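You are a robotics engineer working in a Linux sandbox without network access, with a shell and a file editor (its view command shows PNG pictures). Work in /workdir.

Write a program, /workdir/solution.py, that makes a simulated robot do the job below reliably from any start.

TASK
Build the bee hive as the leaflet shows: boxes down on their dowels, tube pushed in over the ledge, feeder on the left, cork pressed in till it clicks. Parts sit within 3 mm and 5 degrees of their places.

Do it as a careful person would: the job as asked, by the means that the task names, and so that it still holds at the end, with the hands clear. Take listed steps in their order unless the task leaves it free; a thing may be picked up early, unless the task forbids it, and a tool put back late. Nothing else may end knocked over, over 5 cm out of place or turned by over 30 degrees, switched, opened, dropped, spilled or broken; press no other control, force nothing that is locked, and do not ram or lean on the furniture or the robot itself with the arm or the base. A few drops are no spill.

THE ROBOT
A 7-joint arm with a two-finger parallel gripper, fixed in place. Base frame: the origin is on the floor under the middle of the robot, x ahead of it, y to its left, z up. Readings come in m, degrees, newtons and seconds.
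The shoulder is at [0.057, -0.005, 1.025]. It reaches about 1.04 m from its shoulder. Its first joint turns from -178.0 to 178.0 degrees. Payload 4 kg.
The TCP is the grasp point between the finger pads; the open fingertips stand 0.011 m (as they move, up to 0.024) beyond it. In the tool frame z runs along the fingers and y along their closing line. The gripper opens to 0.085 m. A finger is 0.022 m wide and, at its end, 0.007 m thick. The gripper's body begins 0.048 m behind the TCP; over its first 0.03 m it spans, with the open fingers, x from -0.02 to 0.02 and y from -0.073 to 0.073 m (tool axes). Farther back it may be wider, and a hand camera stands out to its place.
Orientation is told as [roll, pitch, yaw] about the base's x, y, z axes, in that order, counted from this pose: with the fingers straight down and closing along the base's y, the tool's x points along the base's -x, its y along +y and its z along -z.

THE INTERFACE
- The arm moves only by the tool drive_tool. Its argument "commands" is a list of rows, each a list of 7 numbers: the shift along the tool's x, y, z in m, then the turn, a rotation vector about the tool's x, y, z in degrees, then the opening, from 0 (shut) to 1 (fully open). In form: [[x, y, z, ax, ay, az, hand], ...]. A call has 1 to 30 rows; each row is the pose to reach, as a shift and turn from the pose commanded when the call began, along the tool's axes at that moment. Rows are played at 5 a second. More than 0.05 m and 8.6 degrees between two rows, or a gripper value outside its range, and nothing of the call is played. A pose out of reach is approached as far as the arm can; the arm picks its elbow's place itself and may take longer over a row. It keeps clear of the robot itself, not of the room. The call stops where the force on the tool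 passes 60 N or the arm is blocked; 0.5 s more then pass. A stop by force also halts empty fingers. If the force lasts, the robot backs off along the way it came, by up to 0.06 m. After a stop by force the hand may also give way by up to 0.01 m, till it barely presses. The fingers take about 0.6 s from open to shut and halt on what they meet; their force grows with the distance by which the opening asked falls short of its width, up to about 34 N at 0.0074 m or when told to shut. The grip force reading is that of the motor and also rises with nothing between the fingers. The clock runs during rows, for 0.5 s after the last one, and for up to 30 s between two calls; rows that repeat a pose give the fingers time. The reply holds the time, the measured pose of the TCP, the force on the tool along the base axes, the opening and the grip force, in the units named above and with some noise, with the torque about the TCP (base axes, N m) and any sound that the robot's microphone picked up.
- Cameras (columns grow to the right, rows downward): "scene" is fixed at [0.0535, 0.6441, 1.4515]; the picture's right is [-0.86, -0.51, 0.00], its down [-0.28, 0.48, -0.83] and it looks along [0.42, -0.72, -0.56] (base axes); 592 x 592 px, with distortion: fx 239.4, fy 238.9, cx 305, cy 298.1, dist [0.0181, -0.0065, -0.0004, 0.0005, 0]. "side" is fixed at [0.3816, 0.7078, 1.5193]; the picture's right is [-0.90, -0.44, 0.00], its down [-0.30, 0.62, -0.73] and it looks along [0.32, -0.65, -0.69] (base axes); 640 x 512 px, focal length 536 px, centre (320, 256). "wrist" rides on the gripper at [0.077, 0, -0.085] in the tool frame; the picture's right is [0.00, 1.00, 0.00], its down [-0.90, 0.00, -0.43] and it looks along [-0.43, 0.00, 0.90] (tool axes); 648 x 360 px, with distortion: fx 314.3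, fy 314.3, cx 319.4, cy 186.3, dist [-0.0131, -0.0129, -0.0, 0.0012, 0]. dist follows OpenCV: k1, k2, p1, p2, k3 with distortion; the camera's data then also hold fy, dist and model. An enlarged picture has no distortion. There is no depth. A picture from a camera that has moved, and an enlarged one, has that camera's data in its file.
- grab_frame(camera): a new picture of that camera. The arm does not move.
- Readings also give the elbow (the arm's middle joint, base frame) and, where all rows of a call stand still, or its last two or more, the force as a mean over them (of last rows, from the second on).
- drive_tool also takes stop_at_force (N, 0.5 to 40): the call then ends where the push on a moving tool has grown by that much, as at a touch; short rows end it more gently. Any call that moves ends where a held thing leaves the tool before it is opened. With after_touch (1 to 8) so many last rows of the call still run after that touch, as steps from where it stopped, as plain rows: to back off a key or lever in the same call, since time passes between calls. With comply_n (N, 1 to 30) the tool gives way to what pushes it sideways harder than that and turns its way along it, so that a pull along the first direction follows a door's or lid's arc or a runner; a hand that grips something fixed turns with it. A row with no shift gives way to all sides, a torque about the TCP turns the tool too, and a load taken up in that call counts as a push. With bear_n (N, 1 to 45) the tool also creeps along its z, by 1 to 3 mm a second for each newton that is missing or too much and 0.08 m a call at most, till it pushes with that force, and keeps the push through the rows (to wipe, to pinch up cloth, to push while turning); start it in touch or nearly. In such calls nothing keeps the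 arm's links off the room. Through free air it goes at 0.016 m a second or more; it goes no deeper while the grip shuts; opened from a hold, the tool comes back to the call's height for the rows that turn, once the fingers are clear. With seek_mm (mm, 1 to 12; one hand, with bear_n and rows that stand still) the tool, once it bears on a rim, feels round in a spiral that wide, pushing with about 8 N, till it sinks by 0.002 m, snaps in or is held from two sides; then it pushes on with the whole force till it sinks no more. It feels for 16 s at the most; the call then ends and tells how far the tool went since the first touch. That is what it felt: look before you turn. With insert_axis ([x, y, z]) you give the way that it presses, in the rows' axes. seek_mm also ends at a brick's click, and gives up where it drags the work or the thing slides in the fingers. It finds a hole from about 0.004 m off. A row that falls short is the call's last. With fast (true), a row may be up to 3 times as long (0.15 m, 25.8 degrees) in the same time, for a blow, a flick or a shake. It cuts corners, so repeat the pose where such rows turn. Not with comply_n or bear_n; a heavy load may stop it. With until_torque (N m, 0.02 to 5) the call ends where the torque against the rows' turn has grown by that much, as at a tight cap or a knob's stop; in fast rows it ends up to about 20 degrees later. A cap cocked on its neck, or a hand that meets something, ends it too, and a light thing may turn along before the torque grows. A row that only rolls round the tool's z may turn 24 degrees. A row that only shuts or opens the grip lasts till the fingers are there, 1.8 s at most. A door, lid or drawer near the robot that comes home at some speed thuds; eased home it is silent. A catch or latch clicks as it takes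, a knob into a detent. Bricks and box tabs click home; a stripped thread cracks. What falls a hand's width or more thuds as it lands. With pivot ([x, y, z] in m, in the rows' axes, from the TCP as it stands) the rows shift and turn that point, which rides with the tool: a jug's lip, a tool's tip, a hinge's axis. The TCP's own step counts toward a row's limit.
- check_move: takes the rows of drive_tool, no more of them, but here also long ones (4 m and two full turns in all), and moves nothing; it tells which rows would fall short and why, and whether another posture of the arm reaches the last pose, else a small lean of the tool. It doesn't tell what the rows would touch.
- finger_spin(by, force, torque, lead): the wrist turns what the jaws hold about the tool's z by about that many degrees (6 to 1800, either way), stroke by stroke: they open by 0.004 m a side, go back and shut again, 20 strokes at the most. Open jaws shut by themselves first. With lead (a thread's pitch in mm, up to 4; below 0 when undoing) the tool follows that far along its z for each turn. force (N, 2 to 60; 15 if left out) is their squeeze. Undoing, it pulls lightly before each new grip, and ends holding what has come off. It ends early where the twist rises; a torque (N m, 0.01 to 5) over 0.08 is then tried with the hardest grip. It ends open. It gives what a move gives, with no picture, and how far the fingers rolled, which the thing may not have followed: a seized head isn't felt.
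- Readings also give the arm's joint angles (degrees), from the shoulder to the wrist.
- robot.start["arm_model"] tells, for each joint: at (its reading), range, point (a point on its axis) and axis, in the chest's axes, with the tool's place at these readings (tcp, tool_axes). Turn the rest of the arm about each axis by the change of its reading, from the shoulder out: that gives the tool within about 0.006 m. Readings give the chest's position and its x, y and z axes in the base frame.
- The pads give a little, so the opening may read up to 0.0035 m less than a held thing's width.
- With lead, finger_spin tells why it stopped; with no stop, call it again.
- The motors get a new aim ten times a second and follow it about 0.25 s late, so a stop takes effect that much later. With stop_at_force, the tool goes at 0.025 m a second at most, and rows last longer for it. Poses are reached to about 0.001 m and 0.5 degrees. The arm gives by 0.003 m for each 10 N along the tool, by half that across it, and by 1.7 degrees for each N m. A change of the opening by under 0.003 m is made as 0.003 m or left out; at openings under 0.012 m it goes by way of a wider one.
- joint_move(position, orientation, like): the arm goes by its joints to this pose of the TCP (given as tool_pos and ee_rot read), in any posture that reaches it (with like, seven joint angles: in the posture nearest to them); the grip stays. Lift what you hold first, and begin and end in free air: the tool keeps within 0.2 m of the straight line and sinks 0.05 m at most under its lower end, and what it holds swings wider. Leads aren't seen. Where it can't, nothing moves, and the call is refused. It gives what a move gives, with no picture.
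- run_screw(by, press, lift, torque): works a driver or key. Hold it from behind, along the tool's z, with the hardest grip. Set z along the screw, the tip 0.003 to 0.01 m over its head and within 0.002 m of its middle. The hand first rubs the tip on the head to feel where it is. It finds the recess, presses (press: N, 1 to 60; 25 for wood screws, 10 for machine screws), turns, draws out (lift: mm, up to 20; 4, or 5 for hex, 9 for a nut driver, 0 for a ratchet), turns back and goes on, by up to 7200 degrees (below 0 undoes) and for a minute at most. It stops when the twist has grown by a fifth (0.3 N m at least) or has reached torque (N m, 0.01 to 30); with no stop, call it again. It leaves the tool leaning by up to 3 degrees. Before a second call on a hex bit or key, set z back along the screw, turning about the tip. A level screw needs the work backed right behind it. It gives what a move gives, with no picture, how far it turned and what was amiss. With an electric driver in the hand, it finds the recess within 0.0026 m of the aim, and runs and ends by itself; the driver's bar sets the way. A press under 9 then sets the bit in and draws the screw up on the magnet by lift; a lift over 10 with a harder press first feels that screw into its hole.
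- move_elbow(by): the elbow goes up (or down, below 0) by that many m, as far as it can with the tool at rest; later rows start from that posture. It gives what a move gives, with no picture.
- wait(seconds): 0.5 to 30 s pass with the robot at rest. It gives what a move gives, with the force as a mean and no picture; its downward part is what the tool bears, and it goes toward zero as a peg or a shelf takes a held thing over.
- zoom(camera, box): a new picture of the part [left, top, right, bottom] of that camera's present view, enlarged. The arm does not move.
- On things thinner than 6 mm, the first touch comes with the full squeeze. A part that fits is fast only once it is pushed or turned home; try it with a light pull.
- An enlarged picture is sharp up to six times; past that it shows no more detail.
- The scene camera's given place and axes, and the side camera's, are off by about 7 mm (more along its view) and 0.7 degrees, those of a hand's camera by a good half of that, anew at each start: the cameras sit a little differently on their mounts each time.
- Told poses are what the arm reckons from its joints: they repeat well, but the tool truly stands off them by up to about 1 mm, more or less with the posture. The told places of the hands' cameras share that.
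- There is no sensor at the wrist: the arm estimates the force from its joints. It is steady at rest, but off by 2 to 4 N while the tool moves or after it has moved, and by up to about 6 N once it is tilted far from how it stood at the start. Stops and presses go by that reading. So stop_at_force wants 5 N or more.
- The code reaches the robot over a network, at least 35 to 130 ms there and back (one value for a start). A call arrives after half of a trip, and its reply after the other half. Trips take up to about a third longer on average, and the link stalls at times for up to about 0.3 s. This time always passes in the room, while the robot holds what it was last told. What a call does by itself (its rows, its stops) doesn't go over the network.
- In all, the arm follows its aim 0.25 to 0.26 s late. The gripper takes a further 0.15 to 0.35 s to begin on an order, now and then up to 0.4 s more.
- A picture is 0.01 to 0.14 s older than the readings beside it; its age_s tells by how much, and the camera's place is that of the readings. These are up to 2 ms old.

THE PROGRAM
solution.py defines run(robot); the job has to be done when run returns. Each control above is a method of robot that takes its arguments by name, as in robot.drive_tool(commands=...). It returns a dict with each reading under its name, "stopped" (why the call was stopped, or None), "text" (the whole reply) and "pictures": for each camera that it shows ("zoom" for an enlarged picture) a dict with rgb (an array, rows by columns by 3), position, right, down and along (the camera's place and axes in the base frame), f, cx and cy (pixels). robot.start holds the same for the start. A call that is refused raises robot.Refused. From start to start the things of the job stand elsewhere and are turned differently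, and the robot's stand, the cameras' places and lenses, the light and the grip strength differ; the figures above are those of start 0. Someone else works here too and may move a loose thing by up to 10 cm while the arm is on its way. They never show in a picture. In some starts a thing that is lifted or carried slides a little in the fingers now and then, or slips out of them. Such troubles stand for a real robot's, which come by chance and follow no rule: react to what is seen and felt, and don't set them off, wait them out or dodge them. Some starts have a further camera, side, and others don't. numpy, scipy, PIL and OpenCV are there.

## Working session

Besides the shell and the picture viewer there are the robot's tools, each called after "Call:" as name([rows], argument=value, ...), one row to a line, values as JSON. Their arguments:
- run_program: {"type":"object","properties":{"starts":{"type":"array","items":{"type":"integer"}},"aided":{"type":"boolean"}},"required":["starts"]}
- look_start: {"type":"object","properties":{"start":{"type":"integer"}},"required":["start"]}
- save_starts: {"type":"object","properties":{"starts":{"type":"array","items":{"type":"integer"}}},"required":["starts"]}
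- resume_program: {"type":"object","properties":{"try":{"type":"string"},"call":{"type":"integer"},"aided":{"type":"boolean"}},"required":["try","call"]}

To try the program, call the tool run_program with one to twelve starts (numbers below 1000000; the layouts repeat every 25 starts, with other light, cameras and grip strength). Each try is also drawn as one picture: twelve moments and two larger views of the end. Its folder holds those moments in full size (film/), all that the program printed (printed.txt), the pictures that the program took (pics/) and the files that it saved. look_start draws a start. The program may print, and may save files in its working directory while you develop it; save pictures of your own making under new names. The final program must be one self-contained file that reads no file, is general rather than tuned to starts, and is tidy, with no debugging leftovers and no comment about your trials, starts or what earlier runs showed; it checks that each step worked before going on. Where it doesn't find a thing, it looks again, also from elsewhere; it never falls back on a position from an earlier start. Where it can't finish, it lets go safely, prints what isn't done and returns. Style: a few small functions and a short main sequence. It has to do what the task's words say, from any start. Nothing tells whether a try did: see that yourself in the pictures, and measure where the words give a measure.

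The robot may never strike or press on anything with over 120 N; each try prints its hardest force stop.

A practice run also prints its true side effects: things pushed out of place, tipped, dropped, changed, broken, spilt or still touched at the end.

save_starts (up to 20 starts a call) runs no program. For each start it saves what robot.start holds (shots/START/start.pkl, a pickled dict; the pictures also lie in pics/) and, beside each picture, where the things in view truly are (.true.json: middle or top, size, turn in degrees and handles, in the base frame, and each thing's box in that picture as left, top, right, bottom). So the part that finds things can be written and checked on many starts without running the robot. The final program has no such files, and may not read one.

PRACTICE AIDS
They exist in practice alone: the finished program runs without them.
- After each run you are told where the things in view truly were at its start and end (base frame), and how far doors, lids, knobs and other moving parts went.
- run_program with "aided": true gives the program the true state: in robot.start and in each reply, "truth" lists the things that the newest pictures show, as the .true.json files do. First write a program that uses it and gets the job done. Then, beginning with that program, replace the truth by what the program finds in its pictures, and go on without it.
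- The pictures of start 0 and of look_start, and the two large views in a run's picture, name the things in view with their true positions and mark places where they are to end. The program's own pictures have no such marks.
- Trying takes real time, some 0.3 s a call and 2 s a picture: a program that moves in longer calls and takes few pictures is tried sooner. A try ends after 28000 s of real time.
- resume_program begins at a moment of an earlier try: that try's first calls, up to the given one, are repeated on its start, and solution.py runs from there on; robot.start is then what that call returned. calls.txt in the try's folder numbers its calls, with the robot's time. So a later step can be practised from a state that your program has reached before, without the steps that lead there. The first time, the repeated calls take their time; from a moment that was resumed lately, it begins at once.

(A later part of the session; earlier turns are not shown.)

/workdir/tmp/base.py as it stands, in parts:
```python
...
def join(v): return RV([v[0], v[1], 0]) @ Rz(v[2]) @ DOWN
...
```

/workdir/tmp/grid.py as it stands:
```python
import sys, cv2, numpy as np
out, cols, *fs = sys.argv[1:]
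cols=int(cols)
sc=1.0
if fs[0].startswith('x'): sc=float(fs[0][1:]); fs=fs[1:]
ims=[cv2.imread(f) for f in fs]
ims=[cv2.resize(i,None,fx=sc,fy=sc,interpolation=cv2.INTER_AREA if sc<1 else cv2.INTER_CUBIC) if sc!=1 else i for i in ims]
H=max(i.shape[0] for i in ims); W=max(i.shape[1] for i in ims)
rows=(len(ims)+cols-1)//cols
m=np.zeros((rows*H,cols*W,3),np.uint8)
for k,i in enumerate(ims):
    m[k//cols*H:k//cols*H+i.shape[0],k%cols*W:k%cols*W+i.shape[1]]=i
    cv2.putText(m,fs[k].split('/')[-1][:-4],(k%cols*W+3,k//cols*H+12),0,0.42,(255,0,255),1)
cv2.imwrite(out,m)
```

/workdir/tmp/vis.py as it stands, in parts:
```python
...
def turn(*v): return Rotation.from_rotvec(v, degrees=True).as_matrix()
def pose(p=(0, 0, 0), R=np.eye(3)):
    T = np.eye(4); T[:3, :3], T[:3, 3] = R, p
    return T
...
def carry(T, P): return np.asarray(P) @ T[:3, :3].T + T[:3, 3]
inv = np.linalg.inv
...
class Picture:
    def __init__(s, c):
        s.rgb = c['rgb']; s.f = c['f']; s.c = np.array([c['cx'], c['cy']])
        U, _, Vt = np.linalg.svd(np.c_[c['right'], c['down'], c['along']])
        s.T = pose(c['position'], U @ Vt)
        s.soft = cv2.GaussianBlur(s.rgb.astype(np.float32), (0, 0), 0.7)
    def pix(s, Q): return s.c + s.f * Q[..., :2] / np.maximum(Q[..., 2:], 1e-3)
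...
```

View /workdir/tmp/a.png

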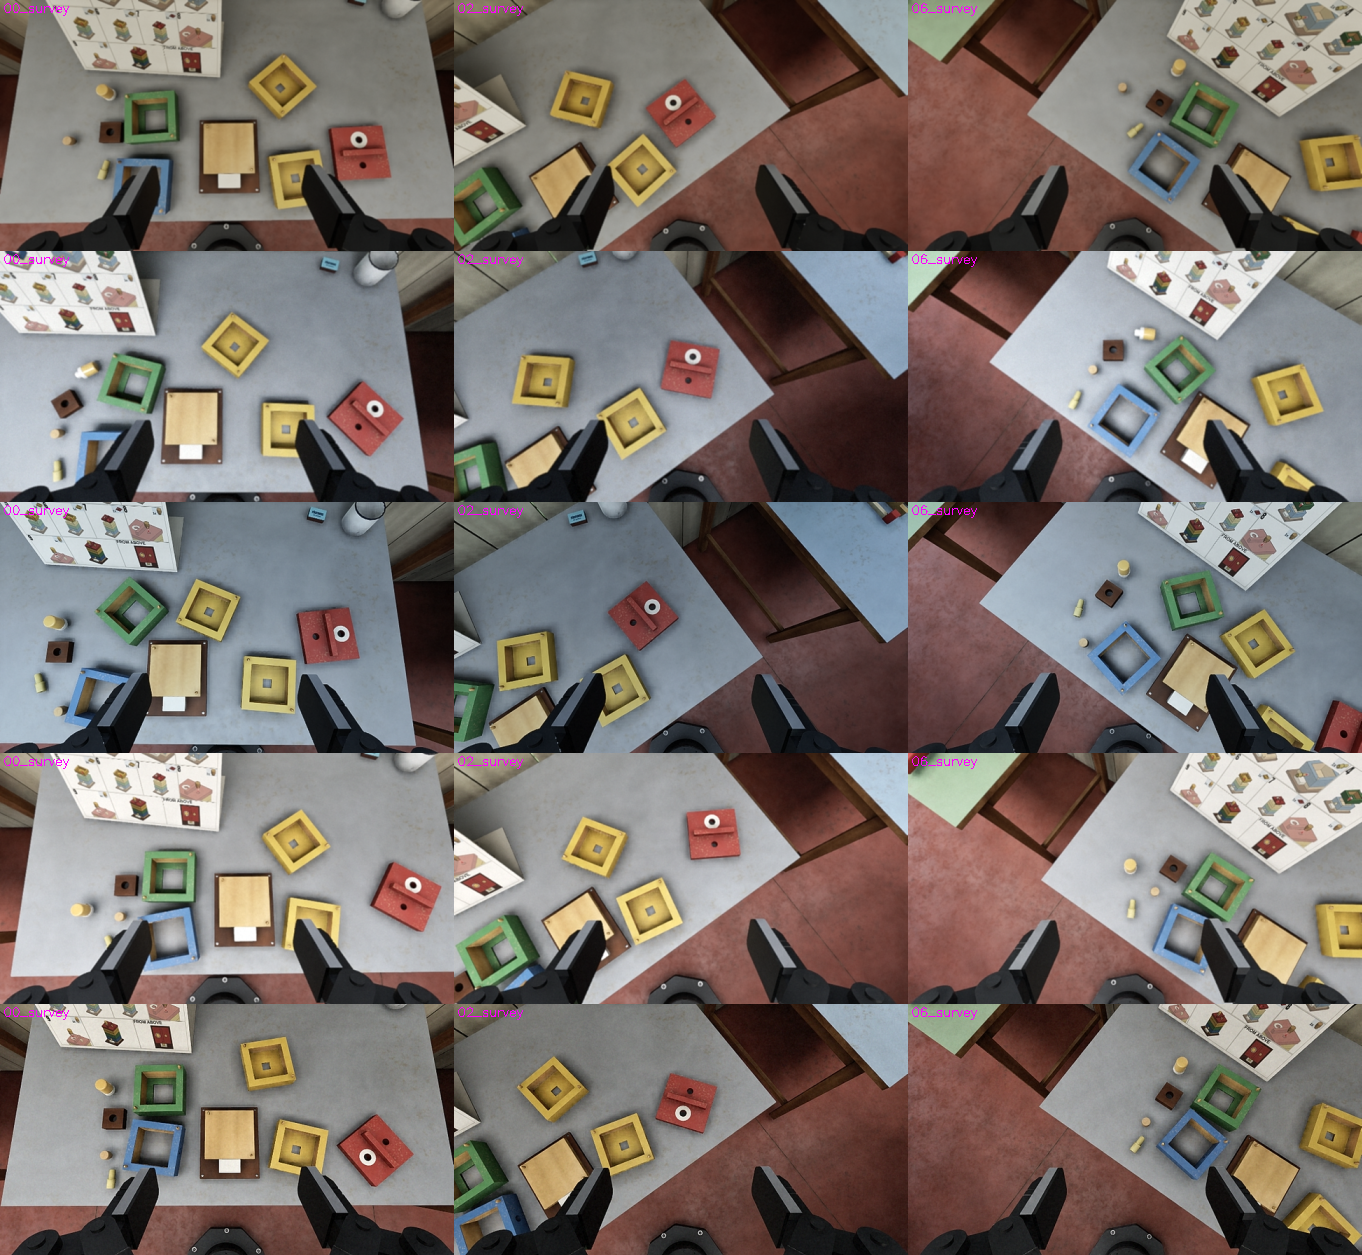

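```bash
cd /workdir; cat > tmp/t.py <<'E'
import sys, pickle, json; sys.path.insert(0, 'tmp')
from vis import *
out={}
for s in (2,5,7,9,11,12,13,17,20,24):
    log = pickle.load(open(f'runs/007_start{s}/log.pkl', 'rb'))
    tr = json.load(open(f'shots/{s}/pics/000_scene.true.json'))['things']
    pic = Picture(log[0]['pic'])
    grey = np.median(pic.rgb[100:230,100:550].reshape(-1,3),0)
    print(s, grey, end='; ')
    k=0
    for l in log:
        n=l['name']
        if n in('survey','floor','leaf'): continue
        pic=Picture(l['pic'])
        ts=[t for t in tr if t['name'].startswith(n)]
        uv=[pic.pix(carry(inv(pic.T),t['centre'])) for t in ts]
        t=ts[int(np.argmin([np.linalg.norm(u-[324,180]) for u in uv]))]
        img=np.float32(pic.rgb/grey*128/255); hsv=cv2.cvtColor(cv2.GaussianBlur(img,(0,0),1.5),cv2.COLOR_RGB2HSV)
        T=pose(t['centre'],turn(0,0,t['yaw']))
        h=t['size'][2]/2
        if n in('blue','green','yellow'): pts={n:[(.06,0,h-.011),(0,.06,h-.011),(-.06,0,h-.011)]}
        elif n=='red': pts={n:[(.04,.05,0),(-.04,.05,0),(.04,-.05,0)],'ring':[(-.052,0,0),(-.036,.017,0)]}
        elif n=='feeder': pts={'block':[(.02,.02,h),(-.02,.02,h),(.02,-.02,h)]}
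        else: pts={n:[(0,0,0),(0,0,h*.8)]}
        for kk,p in pts.items():
            u=np.int32(pic.pix(carry(inv(pic.T)@T,p))); u=np.clip(u,0,[647,358])
            out.setdefault(kk,[]).extend(hsv[u[:,1],u[:,0]].tolist())
    pic=Picture(log[0]['pic']); hsv=cv2.cvtColor(cv2.GaussianBlur(np.float32(pic.rgb/grey*128/255),(0,0),1.5),cv2.COLOR_RGB2HSV)
    out.setdefault('floor',[]).extend(hsv[[205,215],[325,320]].tolist())
    out.setdefault('ground',[]).extend(hsv[[355,355],[250,400]].tolist())
print()
for k,v in out.items():
    v=np.array(v); v[:,0]=np.where(v[:,0]>300,v[:,0]-360,v[:,0])
    print(k, *[np.round(np.percentile(v[:,i],[0,10,50,90,100]),2 if i else 0) for i in range(3)])
E
python3 tmp/t.py; python3 tmp/grid.py tmp/a.png 3 x0.66 runs/007_start{9,5,20}/*syrup.png runs/007_start{12,17,24}/*_yellow.png runs/007_start{12,17,24}/*_blue.png
```

```text
2 [125. 123. 106.]; 5 [160. 164. 160.]; 7 [116. 120. 117.]; 9 [149. 156. 154.]; 11 [114. 117. 115.]; 12 [126. 138. 140.]; 13 [135. 151. 154.]; 17 [170. 171. 164.]; 20 [137. 140. 140.]; 24 [138. 137. 123.]; 
yellow [-16.  42.  44.  46. 276.] [0.13 0.45 0.53 0.61 0.68] [0.04 0.63 0.71 0.83 0.87]
red [-1.  1.  2.  4.  9.] [0.41 0.48 0.54 0.58 0.6 ] [0.47 0.5  0.58 0.65 0.67]
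ring [-46. -38.  -3. 245. 252.] [0.02 0.02 0.04 0.08 0.13] [0.59 0.64 0.78 0.92 0.94]
blue [ 18. 213. 214. 217. 218.] [0.18 0.36 0.47 0.53 0.57] [0.1  0.6  0.67 0.7  0.73]
green [109. 116. 124. 127. 130.] [0.25 0.29 0.32 0.35 0.36] [0.42 0.44 0.5  0.56 0.61]
syrup [-57.  38.  40.  43.  43.] [0.01 0.29 0.45 0.5  0.52] [0.68 0.72 0.77 0.86 0.89]
bamboo [45. 47. 49. 50. 51.] [0.21 0.23 0.3  0.36 0.4 ] [0.46 0.57 0.73 0.86 0.88]
cork [30. 30. 32. 36. 36.] [0.25 0.26 0.29 0.31 0.34] [0.63 0.67 0.73 0.8  0.82]
block [17. 17. 17. 18. 18.] [0.5  0.5  0.52 0.52 0.53] [0.27 0.27 0.29 0.34 0.35]
floor [ 34.  35.  38. 249. 252.] [0.04 0.05 0.33 0.38 0.45] [0.46 0.47 0.69 0.76 0.81]
ground [-2.  1.  4.  6.  6.] [0.28 0.32 0.36 0.42 0.47] [0.29 0.32 0.38 0.46 0.52]
```

View /workdir/tmp/a.png

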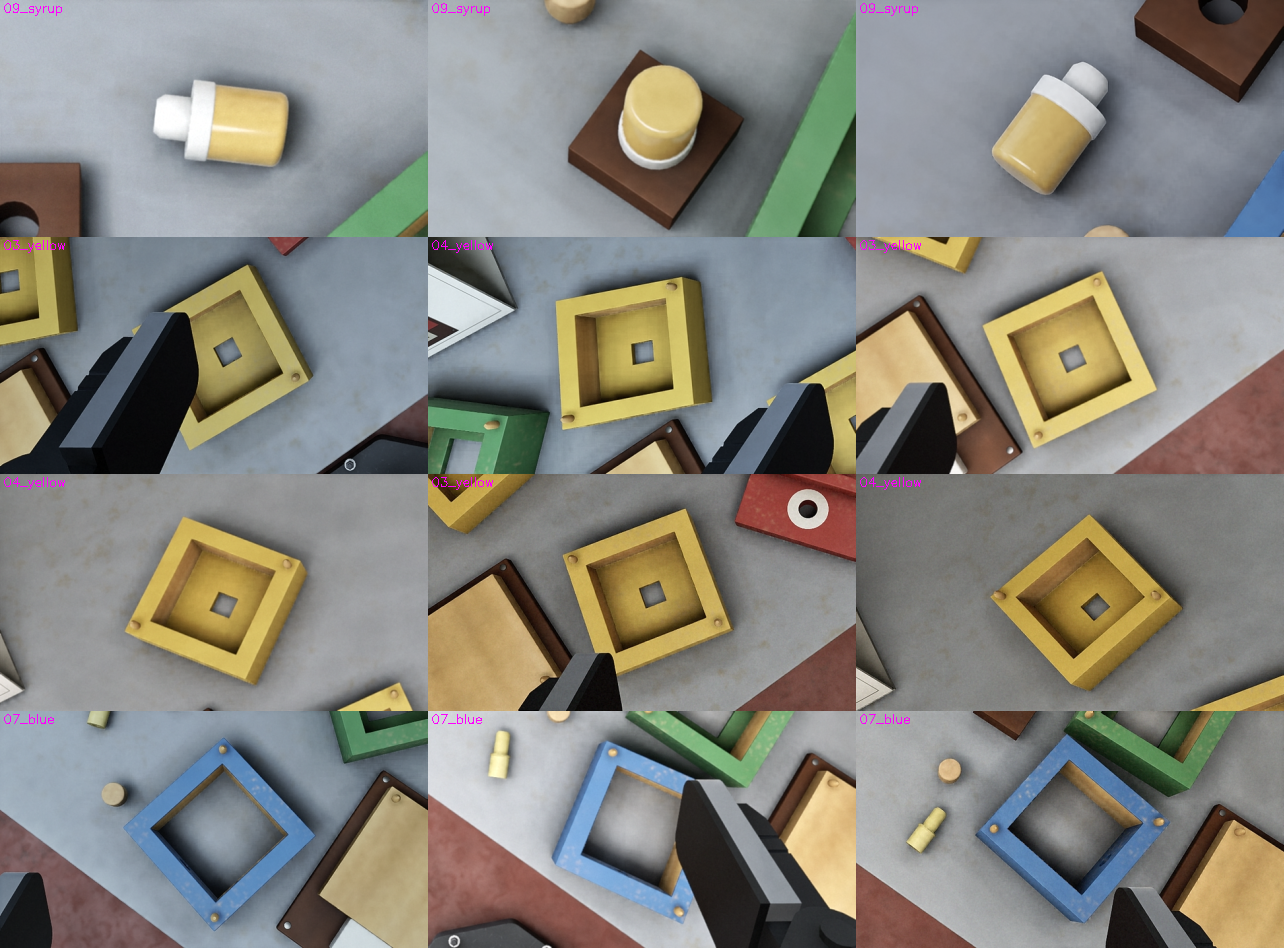

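```bash
cd /workdir; mkdir -p src; cat > src/a_shapes.py <<'E'
"""Builds the bee hive, guided by the hand camera and by touch.

Lengths are in mm and angles in degrees. A pose is a 4 x 4 matrix. Every part's z axis points
the way it comes off the hive; the hive's x axis points from its ledge to its back.
"""
from dataclasses import dataclass, field
from itertools import product

import cv2
import numpy as np
from numpy.linalg import inv, norm
from scipy.optimize import least_squares
from scipy.spatial.transform import Rotation


class Trouble(Exception):
    """A step has not worked; it may be tried again."""


# ---------------------------------------------------------------- poses

def pose(x=0, y=0, z=0, rx=0, ry=0, rz=0):
    T = np.eye(4)
    T[:3, :3], T[:3, 3] = cv2.Rodrigues(np.radians([rx, ry, rz]))[0], (x, y, z)
    return T


def numbers(T):
    return np.r_[T[:3, 3], Rotation.from_matrix(T[:3, :3]).as_rotvec(degrees=True)]


def carry(T, points):
    return np.asarray(points, float) @ T[:3, :3].T + T[:3, 3]


def unit(v):
    return v / (norm(v, axis=-1, keepdims=True) + 1e-12)


def angle(a, b):
    return np.degrees(np.arccos(np.clip(unit(a) @ unit(b), -1, 1)))


def grid(*axes):
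    return np.stack(np.meshgrid(*axes), -1).reshape(-1, len(axes)).astype(float)


def around(reach, step):
    return np.arange(-(reach // step), reach // step + 1) * step


# ---------------------------------------------------------------- shapes

class Block:
    def __init__(self, x, y, z):
        self.low, self.high = np.array([x, y, z], float).T

    def holds(self, P, margin):
        return ((P > self.low - margin) & (P < self.high + margin)).all(-1)

    def cloud(self, step):
        return grid(*[np.linspace(a, b, int((b - a) / step) + 2) for a, b in zip(self.low, self.high)])

    def edges(self):
        """Rows of a point on an edge and the edge's direction."""
        rows = []
        for axis, u, v in product(range(3), (0, 1), (0, 1)):
            n = int((self.high - self.low)[axis] / 5) + 1
            rows += [[*(self.low + np.roll([(i + 0.5) / n, u, v], axis) * (self.high - self.low)),
                      *np.eye(3)[axis]] for i in range(n)]
        return np.array(rows)


class Round:
    """A turned body, given by (height, radius) pairs along the z axis of a pose."""

    def __init__(self, profile, T=pose()):
        (self.z, self.r), self.T = np.array(profile, float).T, T

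    def holds(self, P, margin):
        x, y, z = np.moveaxis(carry(inv(self.T), P), -1, 0)
        return ((z > self.z[0] - margin) & (z < self.z[-1] + margin)
                & (np.hypot(x, y) < np.interp(z, self.z, self.r) + margin))

    def placed(self, P, D):
        return np.c_[carry(self.T, P), D @ self.T[:3, :3].T]

    def circle(self, z, r):
        a = np.linspace(0, 2 * np.pi, int(8 + 2.5 * r), endpoint=False)
        return self.placed(np.c_[r * np.cos(a), r * np.sin(a), z + 0 * a], np.c_[-np.sin(a), np.cos(a), 0 * a])

    def edges(self):
        return np.vstack([self.circle(z, r) for z, r in zip(self.z, self.r)])

    def flanks(self, eye):
        """The lines along which the sight from the eye grazes it."""
        x, y, z = carry(inv(self.T), eye)
        rows = [np.zeros((0, 6))]
        for i, side in product(np.flatnonzero(np.diff(self.z) > 1.2), (-1, 1)):
            (z0, z1), (r0, r1) = self.z[i:i + 2], self.r[i:i + 2]
            a = np.arctan2(y, x) + side * np.arccos(np.clip(
                (r0 + (z - z0) * (r1 - r0) / (z1 - z0)) / (np.hypot(x, y) + 1e-9), -1, 1))
            start = np.array([r0 * np.cos(a), r0 * np.sin(a), z0])
            line = np.array([r1 * np.cos(a), r1 * np.sin(a), z1]) - start
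            n = int((z1 - z0) / 2) + 1
            rows.append(self.placed(start + np.outer((np.arange(n) + 0.5) / n, line), np.tile(unit(line), (n, 1))))
        return np.vstack(rows)


RAY = np.cumsum(np.minimum(0.5 * 1.2 ** np.arange(55), 5))


class Shape:
    """Solids less hollows. A turned shape shows only its outline and the given rings."""

    def __init__(self, solids, hollows=(), rings=None):
        self.solids, self.hollows = list(solids), list(hollows)
        self.all = np.vstack([body.edges() for body in self.solids + self.hollows])
        self.bounds = Block(*zip(self.all[:, :3].min(0), self.all[:, :3].max(0)))
        self.middle = (self.bounds.low + self.bounds.high) / 2
        self.points = self.all[:, :3]
        self.turned = rings is not None
        self.lines = (np.vstack([self.all[:0]] + [solids[0].circle(*ring) for ring in rings])
                      if self.turned else self.creases())

    def creases(self):
        P, D = self.all[:, None, :3], self.all[:, None, 3:]
        u = unit(np.cross(D, D + np.where(abs(D[..., 2:]) > 0.5, [1, 0, 0], [0, 0, 1])))
        a = (np.arange(8)[:, None] + 0.5) * np.pi / 4
        filled = self.holds(P + 0.2 * (u * np.cos(a) + np.cross(D, u) * np.sin(a))).sum(1)
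        return self.all[np.isin(filled, (1, 2, 6, 7))]

    def holds(self, P, margin=0):
        inside = self.bounds.holds(P, margin + 0.5)
        Q = P[inside]
        solid = np.any([body.holds(Q, margin) for body in self.solids], 0)
        inside[inside] = solid & ~np.any([body.holds(Q, 0.01 - margin) for body in self.hollows], 0)
        return inside

    def hides(self, P, eye, ray=RAY, margin=-0.05):
        return self.holds(P[:, None] + unit(eye - P)[:, None] * ray[:, None], margin).any(1)

    def seen_from(self, eye):
        rows = np.vstack([body.flanks(eye) for body in self.solids if isinstance(body, Round)]
                         + [self.all if self.turned else self.all[:0]])
        P, ray = rows[:, :3], np.r_[-RAY[:10], 0, RAY[:10]]
        aside = 0.2 * unit(np.cross(rows[:, 3:], eye - P))
        outline = self.hides(P + aside, eye, ray, 0) != self.hides(P - aside, eye, ray, 0)
        rows = np.vstack([self.lines, rows[outline]])
        return rows[~self.hides(rows[:, :3], eye)]


# ---------------------------------------------------------------- the hand

DOWN = pose(ry=180)
CAMERA = pose(77, 0, -85) @ pose(ry=-25.5) @ pose(rz=90)
TIP = 24
BODY = [Block((-20, 20), (-45, 45), (-78, -48)), Block((-45, 45), (-45, 45), (-310, -78)),
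        Block((45, 100), (-28, 28), (-115, -62)), Block((45, 90), (-45, 45), (-200, -140))]
BODY_CLOUD = np.vstack([block.cloud(16) for block in BODY])


def fingers(width):
    """Blocks round both fingers at an opening; the tips draw back as they open."""
    tip = TIP - 57 + np.sqrt(57 ** 2 - (width / 2 - 5) ** 2)
    return [Block((-half, half), sorted((side * width / 2, side * (width / 2 + thick))), z)
            for side in (-1, 1)
            for half, thick, z in ((11, 8, (tip - 20, tip)), (11, 18, (tip - 42, tip - 20)), (18, 31, (-70, tip - 42)))]


def hand_cloud(width):
    return np.vstack([BODY_CLOUD] + [block.cloud(7) for block in fingers(width)])


# ---------------------------------------------------------------- the kit

@dataclass(eq=False)
class Part:
    name: str
    colour: str
    shape: Shape
    rests: tuple = (pose(),)                    # the ways it can lie on the table
    grasps: list = field(default_factory=list)  # (cost, the tool's pose in the part)
    width: float = 0                            # between the fingers
    marks: tuple = ()                           # unpainted patches, which tell its front
    support: "Part" = None
    seat: np.ndarray = None                     # its place in the support
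    depth: float = 11                           # how far it engages
    push: float = 0                             # N that a push fit takes at most
    T: np.ndarray = None                        # where it is, if known
    built: bool = False

    @property
    def centre(self):
        return carry(self.T, self.shape.middle)

    @property
    def span(self):
        return norm(self.shape.bounds.high - self.shape.bounds.low)

    @property
    def goal(self):
        return self.support.T @ self.seat


def square(half, low, high):
    return Block((-half, half), (-half, half), (low, high))


def dowels(z):
    return [Round([(z - 1, 4), (z + 7.5, 4), (z + 11, 1.6)], pose(k, k)) for k in (-60, 60)]


def rail_grasps(places, lowest):
    """Across a wall or bar that runs along the x axis of each place, the tips down to a height."""
    return [(0, place @ pose(0, 0, lowest + 12 * np.cos(np.radians(lean)) + 11 * abs(np.sin(np.radians(lean))))
             @ pose(rz=way) @ pose(ry=lean) @ DOWN @ pose(z=12 - TIP))
            for place, way, lean in product(places, (0, 180), around(40, 8))]


def round_grasps(height, slants, bites):
    """Across the axis at a height, at slants to it, with the tips reaching past it by a bite."""
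    return [(i, pose(z=height) @ pose(ry=slant) @ DOWN @ pose(z=bite - TIP))
            for slant in slants for i, bite in enumerate(bites)]


def box(name, colour, height, hollows, support, z):
    walls = [pose(rz=a) @ pose(y=60) for a in (0, 90, 180, 270)]
    lining = grid(around(30, 6), [49.7], [height - 18, height - 13, height - 8])
    marks = [carry(pose(rz=a), lining) for a in (0, 180, 270)]
    marks += [grid([k - 1, k + 1], [k - 1, k + 1], [height + 11.2]) for k in (-60, 60)]
    return Part(name, colour, Shape([square(70, 0, height)] + dowels(height), hollows),
                grasps=rail_grasps(walls, height - 25), width=20, marks=marks, support=support, seat=pose(z=z))


def plug(name, profile, rings, **more):
    return Part(name, "warm", Shape([Round(profile)], rings=rings), (pose(), pose(ry=90), pose(ry=180)), **more)


def make_kit():
    """The floor board, the feeder's block, and the parts in the leaflet's order."""
    floor = Part("floor board", "warm", Shape([square(70, -20, 0), Block((-125, 85), (-85, 85), (-30, -20)),
                                               Block((-108, -70), (-30, 30), (-20, -1))] + dowels(0)))
    block = Part("feeder block", "brown", Shape([square(30, 0, 22)], [Round([(0, 11), (22, 11)])]))
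    entrance = pose(-44, 0, HOLE, ry=-90)
    nest = box("nest box", "blue", 50, [square(50, 0, 50), Round([(6, 8.5), (26, 8.5)], entrance)], floor, 0)
    tube = plug("entrance tube", [(0, 6.1), (3, 8), (26, 8), (26.01, 10.5), (27.5, 11.8), (29, 10.5), (52, 10.5)], [],
                grasps=round_grasps(40.5, around(140, 10), (7.5, 5)), width=21,
                support=nest, seat=entrance, depth=26, push=35)
    brood = box("brood box", "green", 50, [square(50, 5, 50), square(30, 0, 5)], nest, 50)
    lower = box("lower honey box", "warm", 35, [square(50, 5, 35), square(12, 0, 5)], brood, 50)
    upper = box("upper honey box", "warm", 35, [square(50, 5, 35), square(12, 0, 5)], lower, 35)
    ring = Round([(19, 23), (20.3, 23)], pose(y=36))
    lid = Part("lid", "red", Shape([square(74, 0, 20), Block((-60, 60), (-7.5, 7.5), (20, 38)), ring],
                                   [Round([(0, 10.5), (20.3, 10.5)], pose(y=36)),
                                    Round([(0, 9.5), (20, 9.5)], pose(y=-36))]),
               grasps=rail_grasps([pose()], 23), width=15, marks=[ring.circle(20.5, 17)[:, :3]],
               support=upper, seat=pose(z=35))
    cork = plug("cork", [(0, 7.5), (2.5, 9), (12, 9), (12.01, 12.5), (29, 12.5), (30, 11.5)], [],
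                grasps=round_grasps(22, around(140, 10), (7, 4.5)), width=25,
                support=lid, seat=pose(0, -36, 8), depth=12, push=35)
    feeder = plug("feeder", [(0, 7.5), (3, 10), (16, 10), (16.01, 18), (25.3, 18), (25.31, 17), (57, 17),
                             (59.1, 16.1), (60, 14)], [(25.4, 17.05)],
                  grasps=round_grasps(46, around(140, 10), (10, 7)), width=34,
                  support=lid, seat=pose(0, 36, 4), depth=16)
    return floor, block, [nest, tube, brood, lower, upper, lid, cork, feeder]


HOLE = 22
E
cat > src/b_vision.py <<'E'
# ---------------------------------------------------------------- seeing

HUES = {"warm": (42, 19, 0.17), "blue": (215, 22, 0.3), "green": (122, 38, 0.17),
        "red": (358, 14, 0.35), "brown": (17, 7, 0.35)}    # hue, its spread, least saturation
STILL = (20, 20, 1, 0.1, 0.1, 10)                          # how far a thing on the table may be off its guess
LOOSE = (5, 5, 5, 5, 5, 5)


class Shot:
    """An undistorted picture with the camera's pose and the things that may be in the way."""

    def __init__(self, data, mount, grey, screens):
        u, _, v = np.linalg.svd(np.c_[data["right"], data["down"], data["along"]])
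        told = pose(*np.multiply(data["position"], 1000))
        told[:3, :3] = u @ v
        self.T, self.f, self.c = told @ mount, data["f"], np.array([data["cx"], data["cy"]])
        self.eye, self.screens = self.T[:3, 3], screens
        self.rgb = cv2.GaussianBlur(np.float32(data["rgb"]), (0, 0), 0.7)
        self.hsv = cv2.cvtColor(self.rgb / np.float32(grey), cv2.COLOR_RGB2HSV)

    def pixels(self, P):
        Q = carry(inv(self.T), P)
        return self.c + self.f * Q[..., :2] / np.maximum(Q[..., 2:], 1)

    def scale(self, point):
        return self.f / norm(point - self.eye)

    def shows(self, P, apart_from=None):
        uv = self.pixels(P)
        free = ((uv > 3) & (uv < np.array(self.rgb.shape[1::-1]) - 4)).all(-1)
        for shape, T in self.screens:
            if shape is not apart_from:
                free &= ~shape.hides(carry(inv(T), P), carry(inv(T), self.eye), margin=-0.8)
        return free

    def edges(self, shape, T):
        rows = shape.seen_from(carry(inv(T), self.eye))
        return rows[self.shows(carry(T, rows[:, :3]), shape)]

    def normals(self, rows, T):
        uv = self.pixels(carry(T, rows[:, :3]))
        return uv, unit(self.pixels(carry(T, rows[:, :3] + 0.1 * rows[:, 3:])) - uv)[:, ::-1] * [1, -1]

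    def mask(self, colour):
        hue, spread, least = HUES[colour]
        return np.float32((hue_gap(self.hsv[..., 0], hue) < spread) & (self.hsv[..., 1] > least)
                          & (self.hsv[..., 2] > 0.2))


def sample(image, uv, how=cv2.INTER_LINEAR):
    flat = np.float32(uv).reshape(len(uv), -1, 2)
    return cv2.remap(image, flat, None, how).reshape(uv.shape[:-1] + image.shape[2:])


def hue_gap(a, b):
    return abs((a - b + 180) % 360 - 180)


def table_grey(rgb):
    """The commonest nearly neutral colour."""
    rgb = cv2.blur(np.float32(rgb), (5, 5)).reshape(-1, 3) + 1
    rgb = rgb[rgb[:, 1] > 60]
    tint, mode = np.log(rgb[:, ::2] / rgb[:, 1:2]), 0
    for reach in (0.35, 0.2, 0.12, 0.08):
        near = norm(tint - mode, axis=1) < reach
        mode = np.median(tint[near], 0)
    return np.median(rgb[near], 0)


def match(shot, shape, T, span):
    """Pairs the shape's edges with the picture's, up to span mm away: points, pixels, normals, weights, gaps."""
    rows = shot.edges(shape, T)
    if len(rows) < 12:
        raise Trouble("it is out of sight")
    uv, n = shot.normals(rows, T)
    span = max(2.5, span * shot.scale(carry(T, shape.middle)))
    steps, along = around(span + 1, 0.5), n[:, None, None, ::-1] * [1, -1] * around(2, 1)[:, None]
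    profile = sample(shot.rgb, uv[:, None, None] + n[:, None, None] * steps[:, None, None] + along,
                     cv2.INTER_CUBIC).mean(2)
    slope = norm(profile[:, 2:] - profile[:, :-2], axis=-1)
    a, b, c = slope[:, :-2], slope[:, 1:-1], slope[:, 2:]
    merit = (b >= a) * (b > c) * (b > 3) * np.sqrt(b) * np.exp(-(steps[2:-2] / span) ** 2)
    best = np.arange(len(rows)), merit.argmax(1)
    gap = steps[2:-2][best[1]] + np.clip(0.25 * (a - c)[best] / np.minimum((a - 2 * b + c)[best], -1e-6), -1, 1)
    return rows[:, :3], uv + n * gap[:, None], n, (merit[best] > 0) * np.minimum(b[best] / 15, 1), gap


def adjust(shots, shape, poses, sigma, spans):
    """The numbers v, of spread sigma, for which poses(v) puts the shape's edges on those of each shot."""
    v = np.zeros(len(sigma))
    for span in spans:
        pairs = [match(shot, shape, T, span) for shot, T in zip(shots, poses(v))]

        def misfit(v):
            out = [v / sigma]
            for shot, T, (P, uv, n, weight, _) in zip(shots, poses(v), pairs):
                soft = max(0.6, span * shot.scale(T[:3, 3]) / 4)
                gap = ((shot.pixels(carry(T, P)) - uv) * n).sum(1) / soft
                out.append(weight * np.sign(gap) * np.sqrt(np.log1p(gap ** 2)) * soft)
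            return np.concatenate(out)
        v = v + least_squares(lambda d: misfit(v + d), 0 * v, max_nfev=8).x
    return v


def refine(shot, shape, T, sigma, frame=None, spans=(4, 2.5, 1.5, 0.8, 0.5)):
    """Improves a pose; sigma is counted in the frame. Gives the share of edges that agree, and the pose."""
    frame = pose(*carry(T, shape.middle)) if frame is None else frame
    rest = inv(frame) @ T
    try:
        T = frame @ pose(*adjust([shot], shape, lambda v: [frame @ pose(*v) @ rest], np.array(sigma), spans)) @ rest
        *_, weight, gap = match(shot, shape, T, 0.7)
    except Trouble:
        return 0, T
    return np.mean((weight > 0.25) & (abs(gap) < max(1.1, 0.3 * shot.scale(T[:3, 3])))), T


def sweep(shot, shape, guesses, shifts, step):
    """Tries each guess at each shift; gives each one's best place, the likeliest first."""
    blur = max(1, 0.6 * step * shot.scale(carry(guesses[0], shape.middle)))
    gx, gy = (cv2.Sobel(shot.rgb, -1, *d) for d in ((1, 0), (0, 1)))
    lines = cv2.Canny(np.int16(gx), np.int16(gy), 16, 32, L2gradient=True) > 0
    ways = unit(np.dstack([(gx * gx - gy * gy).sum(2), 2 * (gx * gy).sum(2)])) * lines[..., None]
    ways = cv2.GaussianBlur(np.float32(ways), (0, 0), blur) * np.float32(blur * 2.5)
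    found = []
    for T in guesses:
        rows = shot.edges(shape, T)
        if len(rows) >= 12:
            rows = rows[::len(rows) // 200 + 1]
            n = shot.normals(rows, T)[1]
            seen = sample(ways, shot.pixels(carry(T, rows[:, :3]) + shifts[:, None]))
            score = np.clip((seen * np.c_[n[:, 0] ** 2 - n[:, 1] ** 2, 2 * n.prod(1)]).sum(2), 0, 1).mean(1)
            found.append((score.max(), pose(*shifts[score.argmax()]) @ T))
    return [T for _, T in sorted(found, key=lambda pair: -pair[0])]


def resting(part, rest, x, y, table, yaw):
    T = pose(rz=yaw) @ rest @ pose(*-part.shape.middle)
    return pose(x, y, table - carry(T, part.shape.points)[:, 2].min()) @ T


def recognise(shot, part, x, y, table, sigma=STILL):
    """The best fit of a part that rests near a place."""
    small, fits = part.span < 100, [(0, None)]
    step = 1.5 if small else 3
    shifts = grid(around(14 * step, step), around(14 * step, step), [0])
    for rest in part.rests:
        upright = part.shape.turned and abs(rest[2, 2]) > 0.5
        yaws = [0] if upright else np.arange(0, 360 if part.shape.turned or not part.grasps or len(part.marks) == 1 else 180, 8 if small else 5)
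        guesses = sweep(shot, part.shape, [resting(part, rest, x, y, table, a) for a in yaws], shifts, step)
        fits += [refine(shot, part.shape, T, sigma) for T in guesses[:3]]
    return max(fits, key=lambda fit: fit[0])


def facing(shot, part, T):
    """Of the quarter turns of a box or lid, the one whose marks lie on unpainted wood; None in doubt."""
    top = part.shape.bounds.high[2] - part.depth
    paint = np.median((sample(shot.hsv, shot.pixels(carry(T, np.vstack(
        [carry(pose(rz=a), grid(around(45, 5), [63], [top])) for a in (0, 90, 180, 270)]))), cv2.INTER_NEAREST)[:, 0] + 90) % 360) - 90
    votes = []
    for turned in [T @ pose(rz=a) for a in (0, 90, 180, 270)]:
        vote = 0
        for P in part.marks:
            P = carry(turned, P[~part.shape.hides(P, carry(inv(turned), shot.eye))])
            P = P[shot.shows(P, part.shape)]
            if len(P) > 3 and np.ptp(shot.pixels(P) @ np.linalg.svd(shot.pixels(P) - shot.pixels(P).mean(0))[2][1]) > 1.5:
                hue, saturation, _ = sample(shot.hsv, shot.pixels(P), cv2.INTER_NEAREST).T
                vote += np.median(np.clip(hue_gap(hue, paint) / 8 + (saturation < 0.15), 0, 1)) - 0.5
        votes.append((vote, turned))
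    votes.sort(key=lambda pair: -pair[0])
    return votes[0][1] if votes[0][0] - votes[1][0] > 0.3 else None


def outline_mask(shot, shape, T):
    mask = np.zeros(shot.rgb.shape[:2], np.uint8)
    return cv2.fillConvexPoly(mask, cv2.convexHull(np.int32(shot.pixels(carry(T, shape.points)))), 1)


def patches(shot, part, known, table):
    """Places in reach with a patch of the part's colour and size that no known thing explains."""
    mask = shot.mask(part.colour)
    for other in known:
        mask *= 1 - cv2.dilate(outline_mask(shot, other.shape, other.T), np.ones((5, 5), np.uint8))
    cell, radius = 3, 80 if part.span > 150 else 30 if part.colour == "brown" else 14
    places = grid(np.arange(300, 1050, cell), np.arange(-750, 750, cell), [table + (30 if radius > 50 else 20)])
    places = places.reshape(-1, 750 // cell, 3)
    disc = np.float32(norm(grid(*[around(radius, cell)] * 2), axis=1) <= radius)
    disc = disc.reshape(-1, int(np.sqrt(len(disc))))
    share = cv2.filter2D(sample(mask, shot.pixels(places)), -1, disc / disc.sum())
    share = cv2.GaussianBlur(share, (0, 0), radius / cell / 3)
    peaks = (share > 0.22) & (share == cv2.dilate(share, np.uint8(disc)))
    return sorted(places[peaks], key=lambda p: p[0])
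E
cat > tmp/off1.py <<'E'
import sys, pickle, json, time
exec(open('src/a_shapes.py').read()); exec(open('src/b_vision.py').read())
floor, block, kit = make_kit()
by = dict(blue=kit[0], bamboo=kit[1], green=kit[2], yellow=kit[3], red=kit[5], cork=kit[6], syrup=kit[7], feeder=block)
def draw(shot, shape, T, name):
    im = np.uint8(shot.rgb[..., ::-1]).copy()
    for u in shot.pixels(carry(T, shot.edges(shape, T)[:, :3])): cv2.circle(im, tuple(np.int32(u * 16)), 14, (255, 0, 255), -1, cv2.LINE_AA, 4)
    cv2.imwrite(name, im)
rng = np.random.default_rng(0)
for s in map(int, sys.argv[1:]):
    log = pickle.load(open(f'runs/007_start{s}/log.pkl', 'rb'))
    tr = json.load(open(f'shots/{s}/pics/000_scene.true.json'))['things']
    grey = table_grey(log[0]['pic']['rgb'])
    def mk(l):
        T = pose(*l['p'] * 1000); T[:3, :3] = l['R']
        return Shot(l['pic'], pose(), grey, [(Shape(fingers(85)), T)])
    w = mk(log[0]); print(s, grey.round(), 'floor patches', [p[:2].round().tolist() for p in patches(w, floor, [], 740)])
    p = min(patches(w, floor, [], 740), key=lambda p: abs(p[1]) + p[0])
    t0 = time.time(); sh = mk(log[1]); q, T = recognise(sh, floor, p[0] - 20, p[1], 740, (20, 20, 10, .5, .5, 10)); print('  floor %.2f' % q, numbers(T).round(1), '%.1fs' % (time.time() - t0))
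    draw(sh, floor.shape, T, f'tmp/o_{s}_floor.png'); table = T[2, 3] - 30
    for i, l in enumerate(log):
        n = l['name']
        if n in ('survey', 'floor', 'leaf'): continue
        sh = mk(l); ts = [t for t in tr if t['name'].startswith(n)]
        t = min(ts, key=lambda t: norm(sh.pixels(np.array(t['centre']) * 1000) - [324, 180])); c = np.array(t['centre']) * 1000
        x, y = c[:2] + rng.uniform(-8, 8, 2); t0 = time.time()
        part = by[n]; q, T = recognise(sh, part, x, y, table, (20, 20, 4, .3, .3, 10))
        o = ''
        if part.marks:
            F = facing(sh, part, T); o = 'doubt' if F is None else 'yawerr %.1f' % ((np.degrees(np.arctan2(F[1, 0], F[0, 0])) - 90 - t['yaw'] + 180) % 360 - 180)
        if part.shape.turned: o = 'axis %s others ' % T[:3, 2].round(2) + ' '.join('%.2f' % recognise(sh, k, x, y, table, (20, 20, 4, .3, .3, 10))[0] for k in kit if k.shape.turned and k is not part)
        print('  %s %.2f' % (n, q), (carry(T, part.shape.middle) - c).round(1), o, '%.1fs' % (time.time() - t0))
        draw(sh, part.shape, T, f'tmp/o_{s}_{i}.png')
E
python3 tmp/off1.py 2 9 12
```

```text
2 [133. 132. 125.] floor patches [[549.0, -171.0], [624.0, -15.0], [804.0, -168.0], [1047.0, -669.0], [1047.0, 645.0]]
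  floor 1.00 [ 6.222e+02 -1.400e+01  7.673e+02 -2.000e-01 -3.000e-01  5.000e-01] 1.5s
  yellow 0.91 [-0.9 -3.6 -5.3] yawerr 0.4 0.9s
  yellow 0.96 [-0.4 -1.4 -5.3] yawerr 0.9 0.8s
  red 0.92 [ 1.  -4.1 -5.1] yawerr 0.9 1.4s
  blue 0.96 [ 4.1 -2.7 -4.6] yawerr 0.0 0.9s
  green 0.96 [ 5.3 -2.  -5.2] yawerr 0.1 0.9s
  syrup 0.83 [ 4.2 -1.  -4.8] axis [-0. -0.  1.] others 0.34 0.39 2.4s
  bamboo 0.77 [ 3.9 -2.6 -5.2] axis [-0.97  0.26 -0.  ] others 0.55 0.27 2.5s
  cork 0.95 [ 5.1  1.  -3.2] axis [ 0.  0. -1.] others 0.32 0.20 2.4s
  feeder 0.73 [ 4.6 -1.4 -6.5]  0.7s
9 [157. 164. 171.] floor patches [[549.0, -156.0], [573.0, 90.0], [783.0, -30.0], [1047.0, -612.0]]
  floor 0.91 [ 5.698e+02  9.050e+01  7.673e+02 -1.000e-01 -5.000e-01  0.000e+00] 1.5s
  yellow 0.95 [-0.4  0.6 -5. ] yawerr -0.1 0.9s
  yellow 0.94 [-0.4  2.3 -5.9] yawerr -0.2 0.9s
  red 0.96 [-0.6  0.2 -6.1] yawerr -0.1 1.5s
  blue 0.89 [-0.1  0.4 -3.8] yawerr 0.4 1.0s
  green 0.96 [ 1.   0.3 -5.4] yawerr -0.4 0.9s
  syrup 0.73 [-0.7  0.2 -1.1] axis [ 0.47 -0.88 -0.01] others 0.47 0.42 2.4s
  bamboo 0.98 [ 0.2 -0.1 -3.5] axis [-0.99 -0.17 -0.  ] others 0.47 0.32 2.5s
  cork 0.90 [ 0.8  3.  -3. ] axis [ 0. -0. -1.] others 0.42 0.33 2.4s
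12 [136. 149. 160.] floor patches [[531.0, -120.0], [573.0, 132.0], [738.0, 48.0], [1047.0, -594.0]]
  floor 0.47 [ 5.311e+02 -1.195e+02  7.736e+02 -3.000e-01  3.000e-01  8.500e+01] 1.4s
  yellow 0.73 [-2.1 -2.4 -2.5] yawerr 0.0 0.9s
  yellow 0.97 [-0.1 -2.8 -6.1] yawerr 179.2 0.9s
  red 0.98 [-2.7 -4.3 -2.5] yawerr -0.2 1.4s
  blue 0.87 [ 1.2 -5.6  1.4] doubt 0.9s
  green 0.99 [ 2.2 -6.8  0.6] yawerr 179.6 0.8s
  syrup 0.83 [ 2.8 -6.2 -0.1] axis [-0.01  0.    1.  ] others 0.31 0.49 2.2s
  bamboo 0.96 [ 2.8 -5.3 -0.8] axis [-0.93 -0.36 -0.  ] others 0.59 0.29 2.2s
  cork 0.92 [ 1.8 -2.5  3. ] axis [ 0.  0. -1.] others 0.54 0.28 2.3s
```

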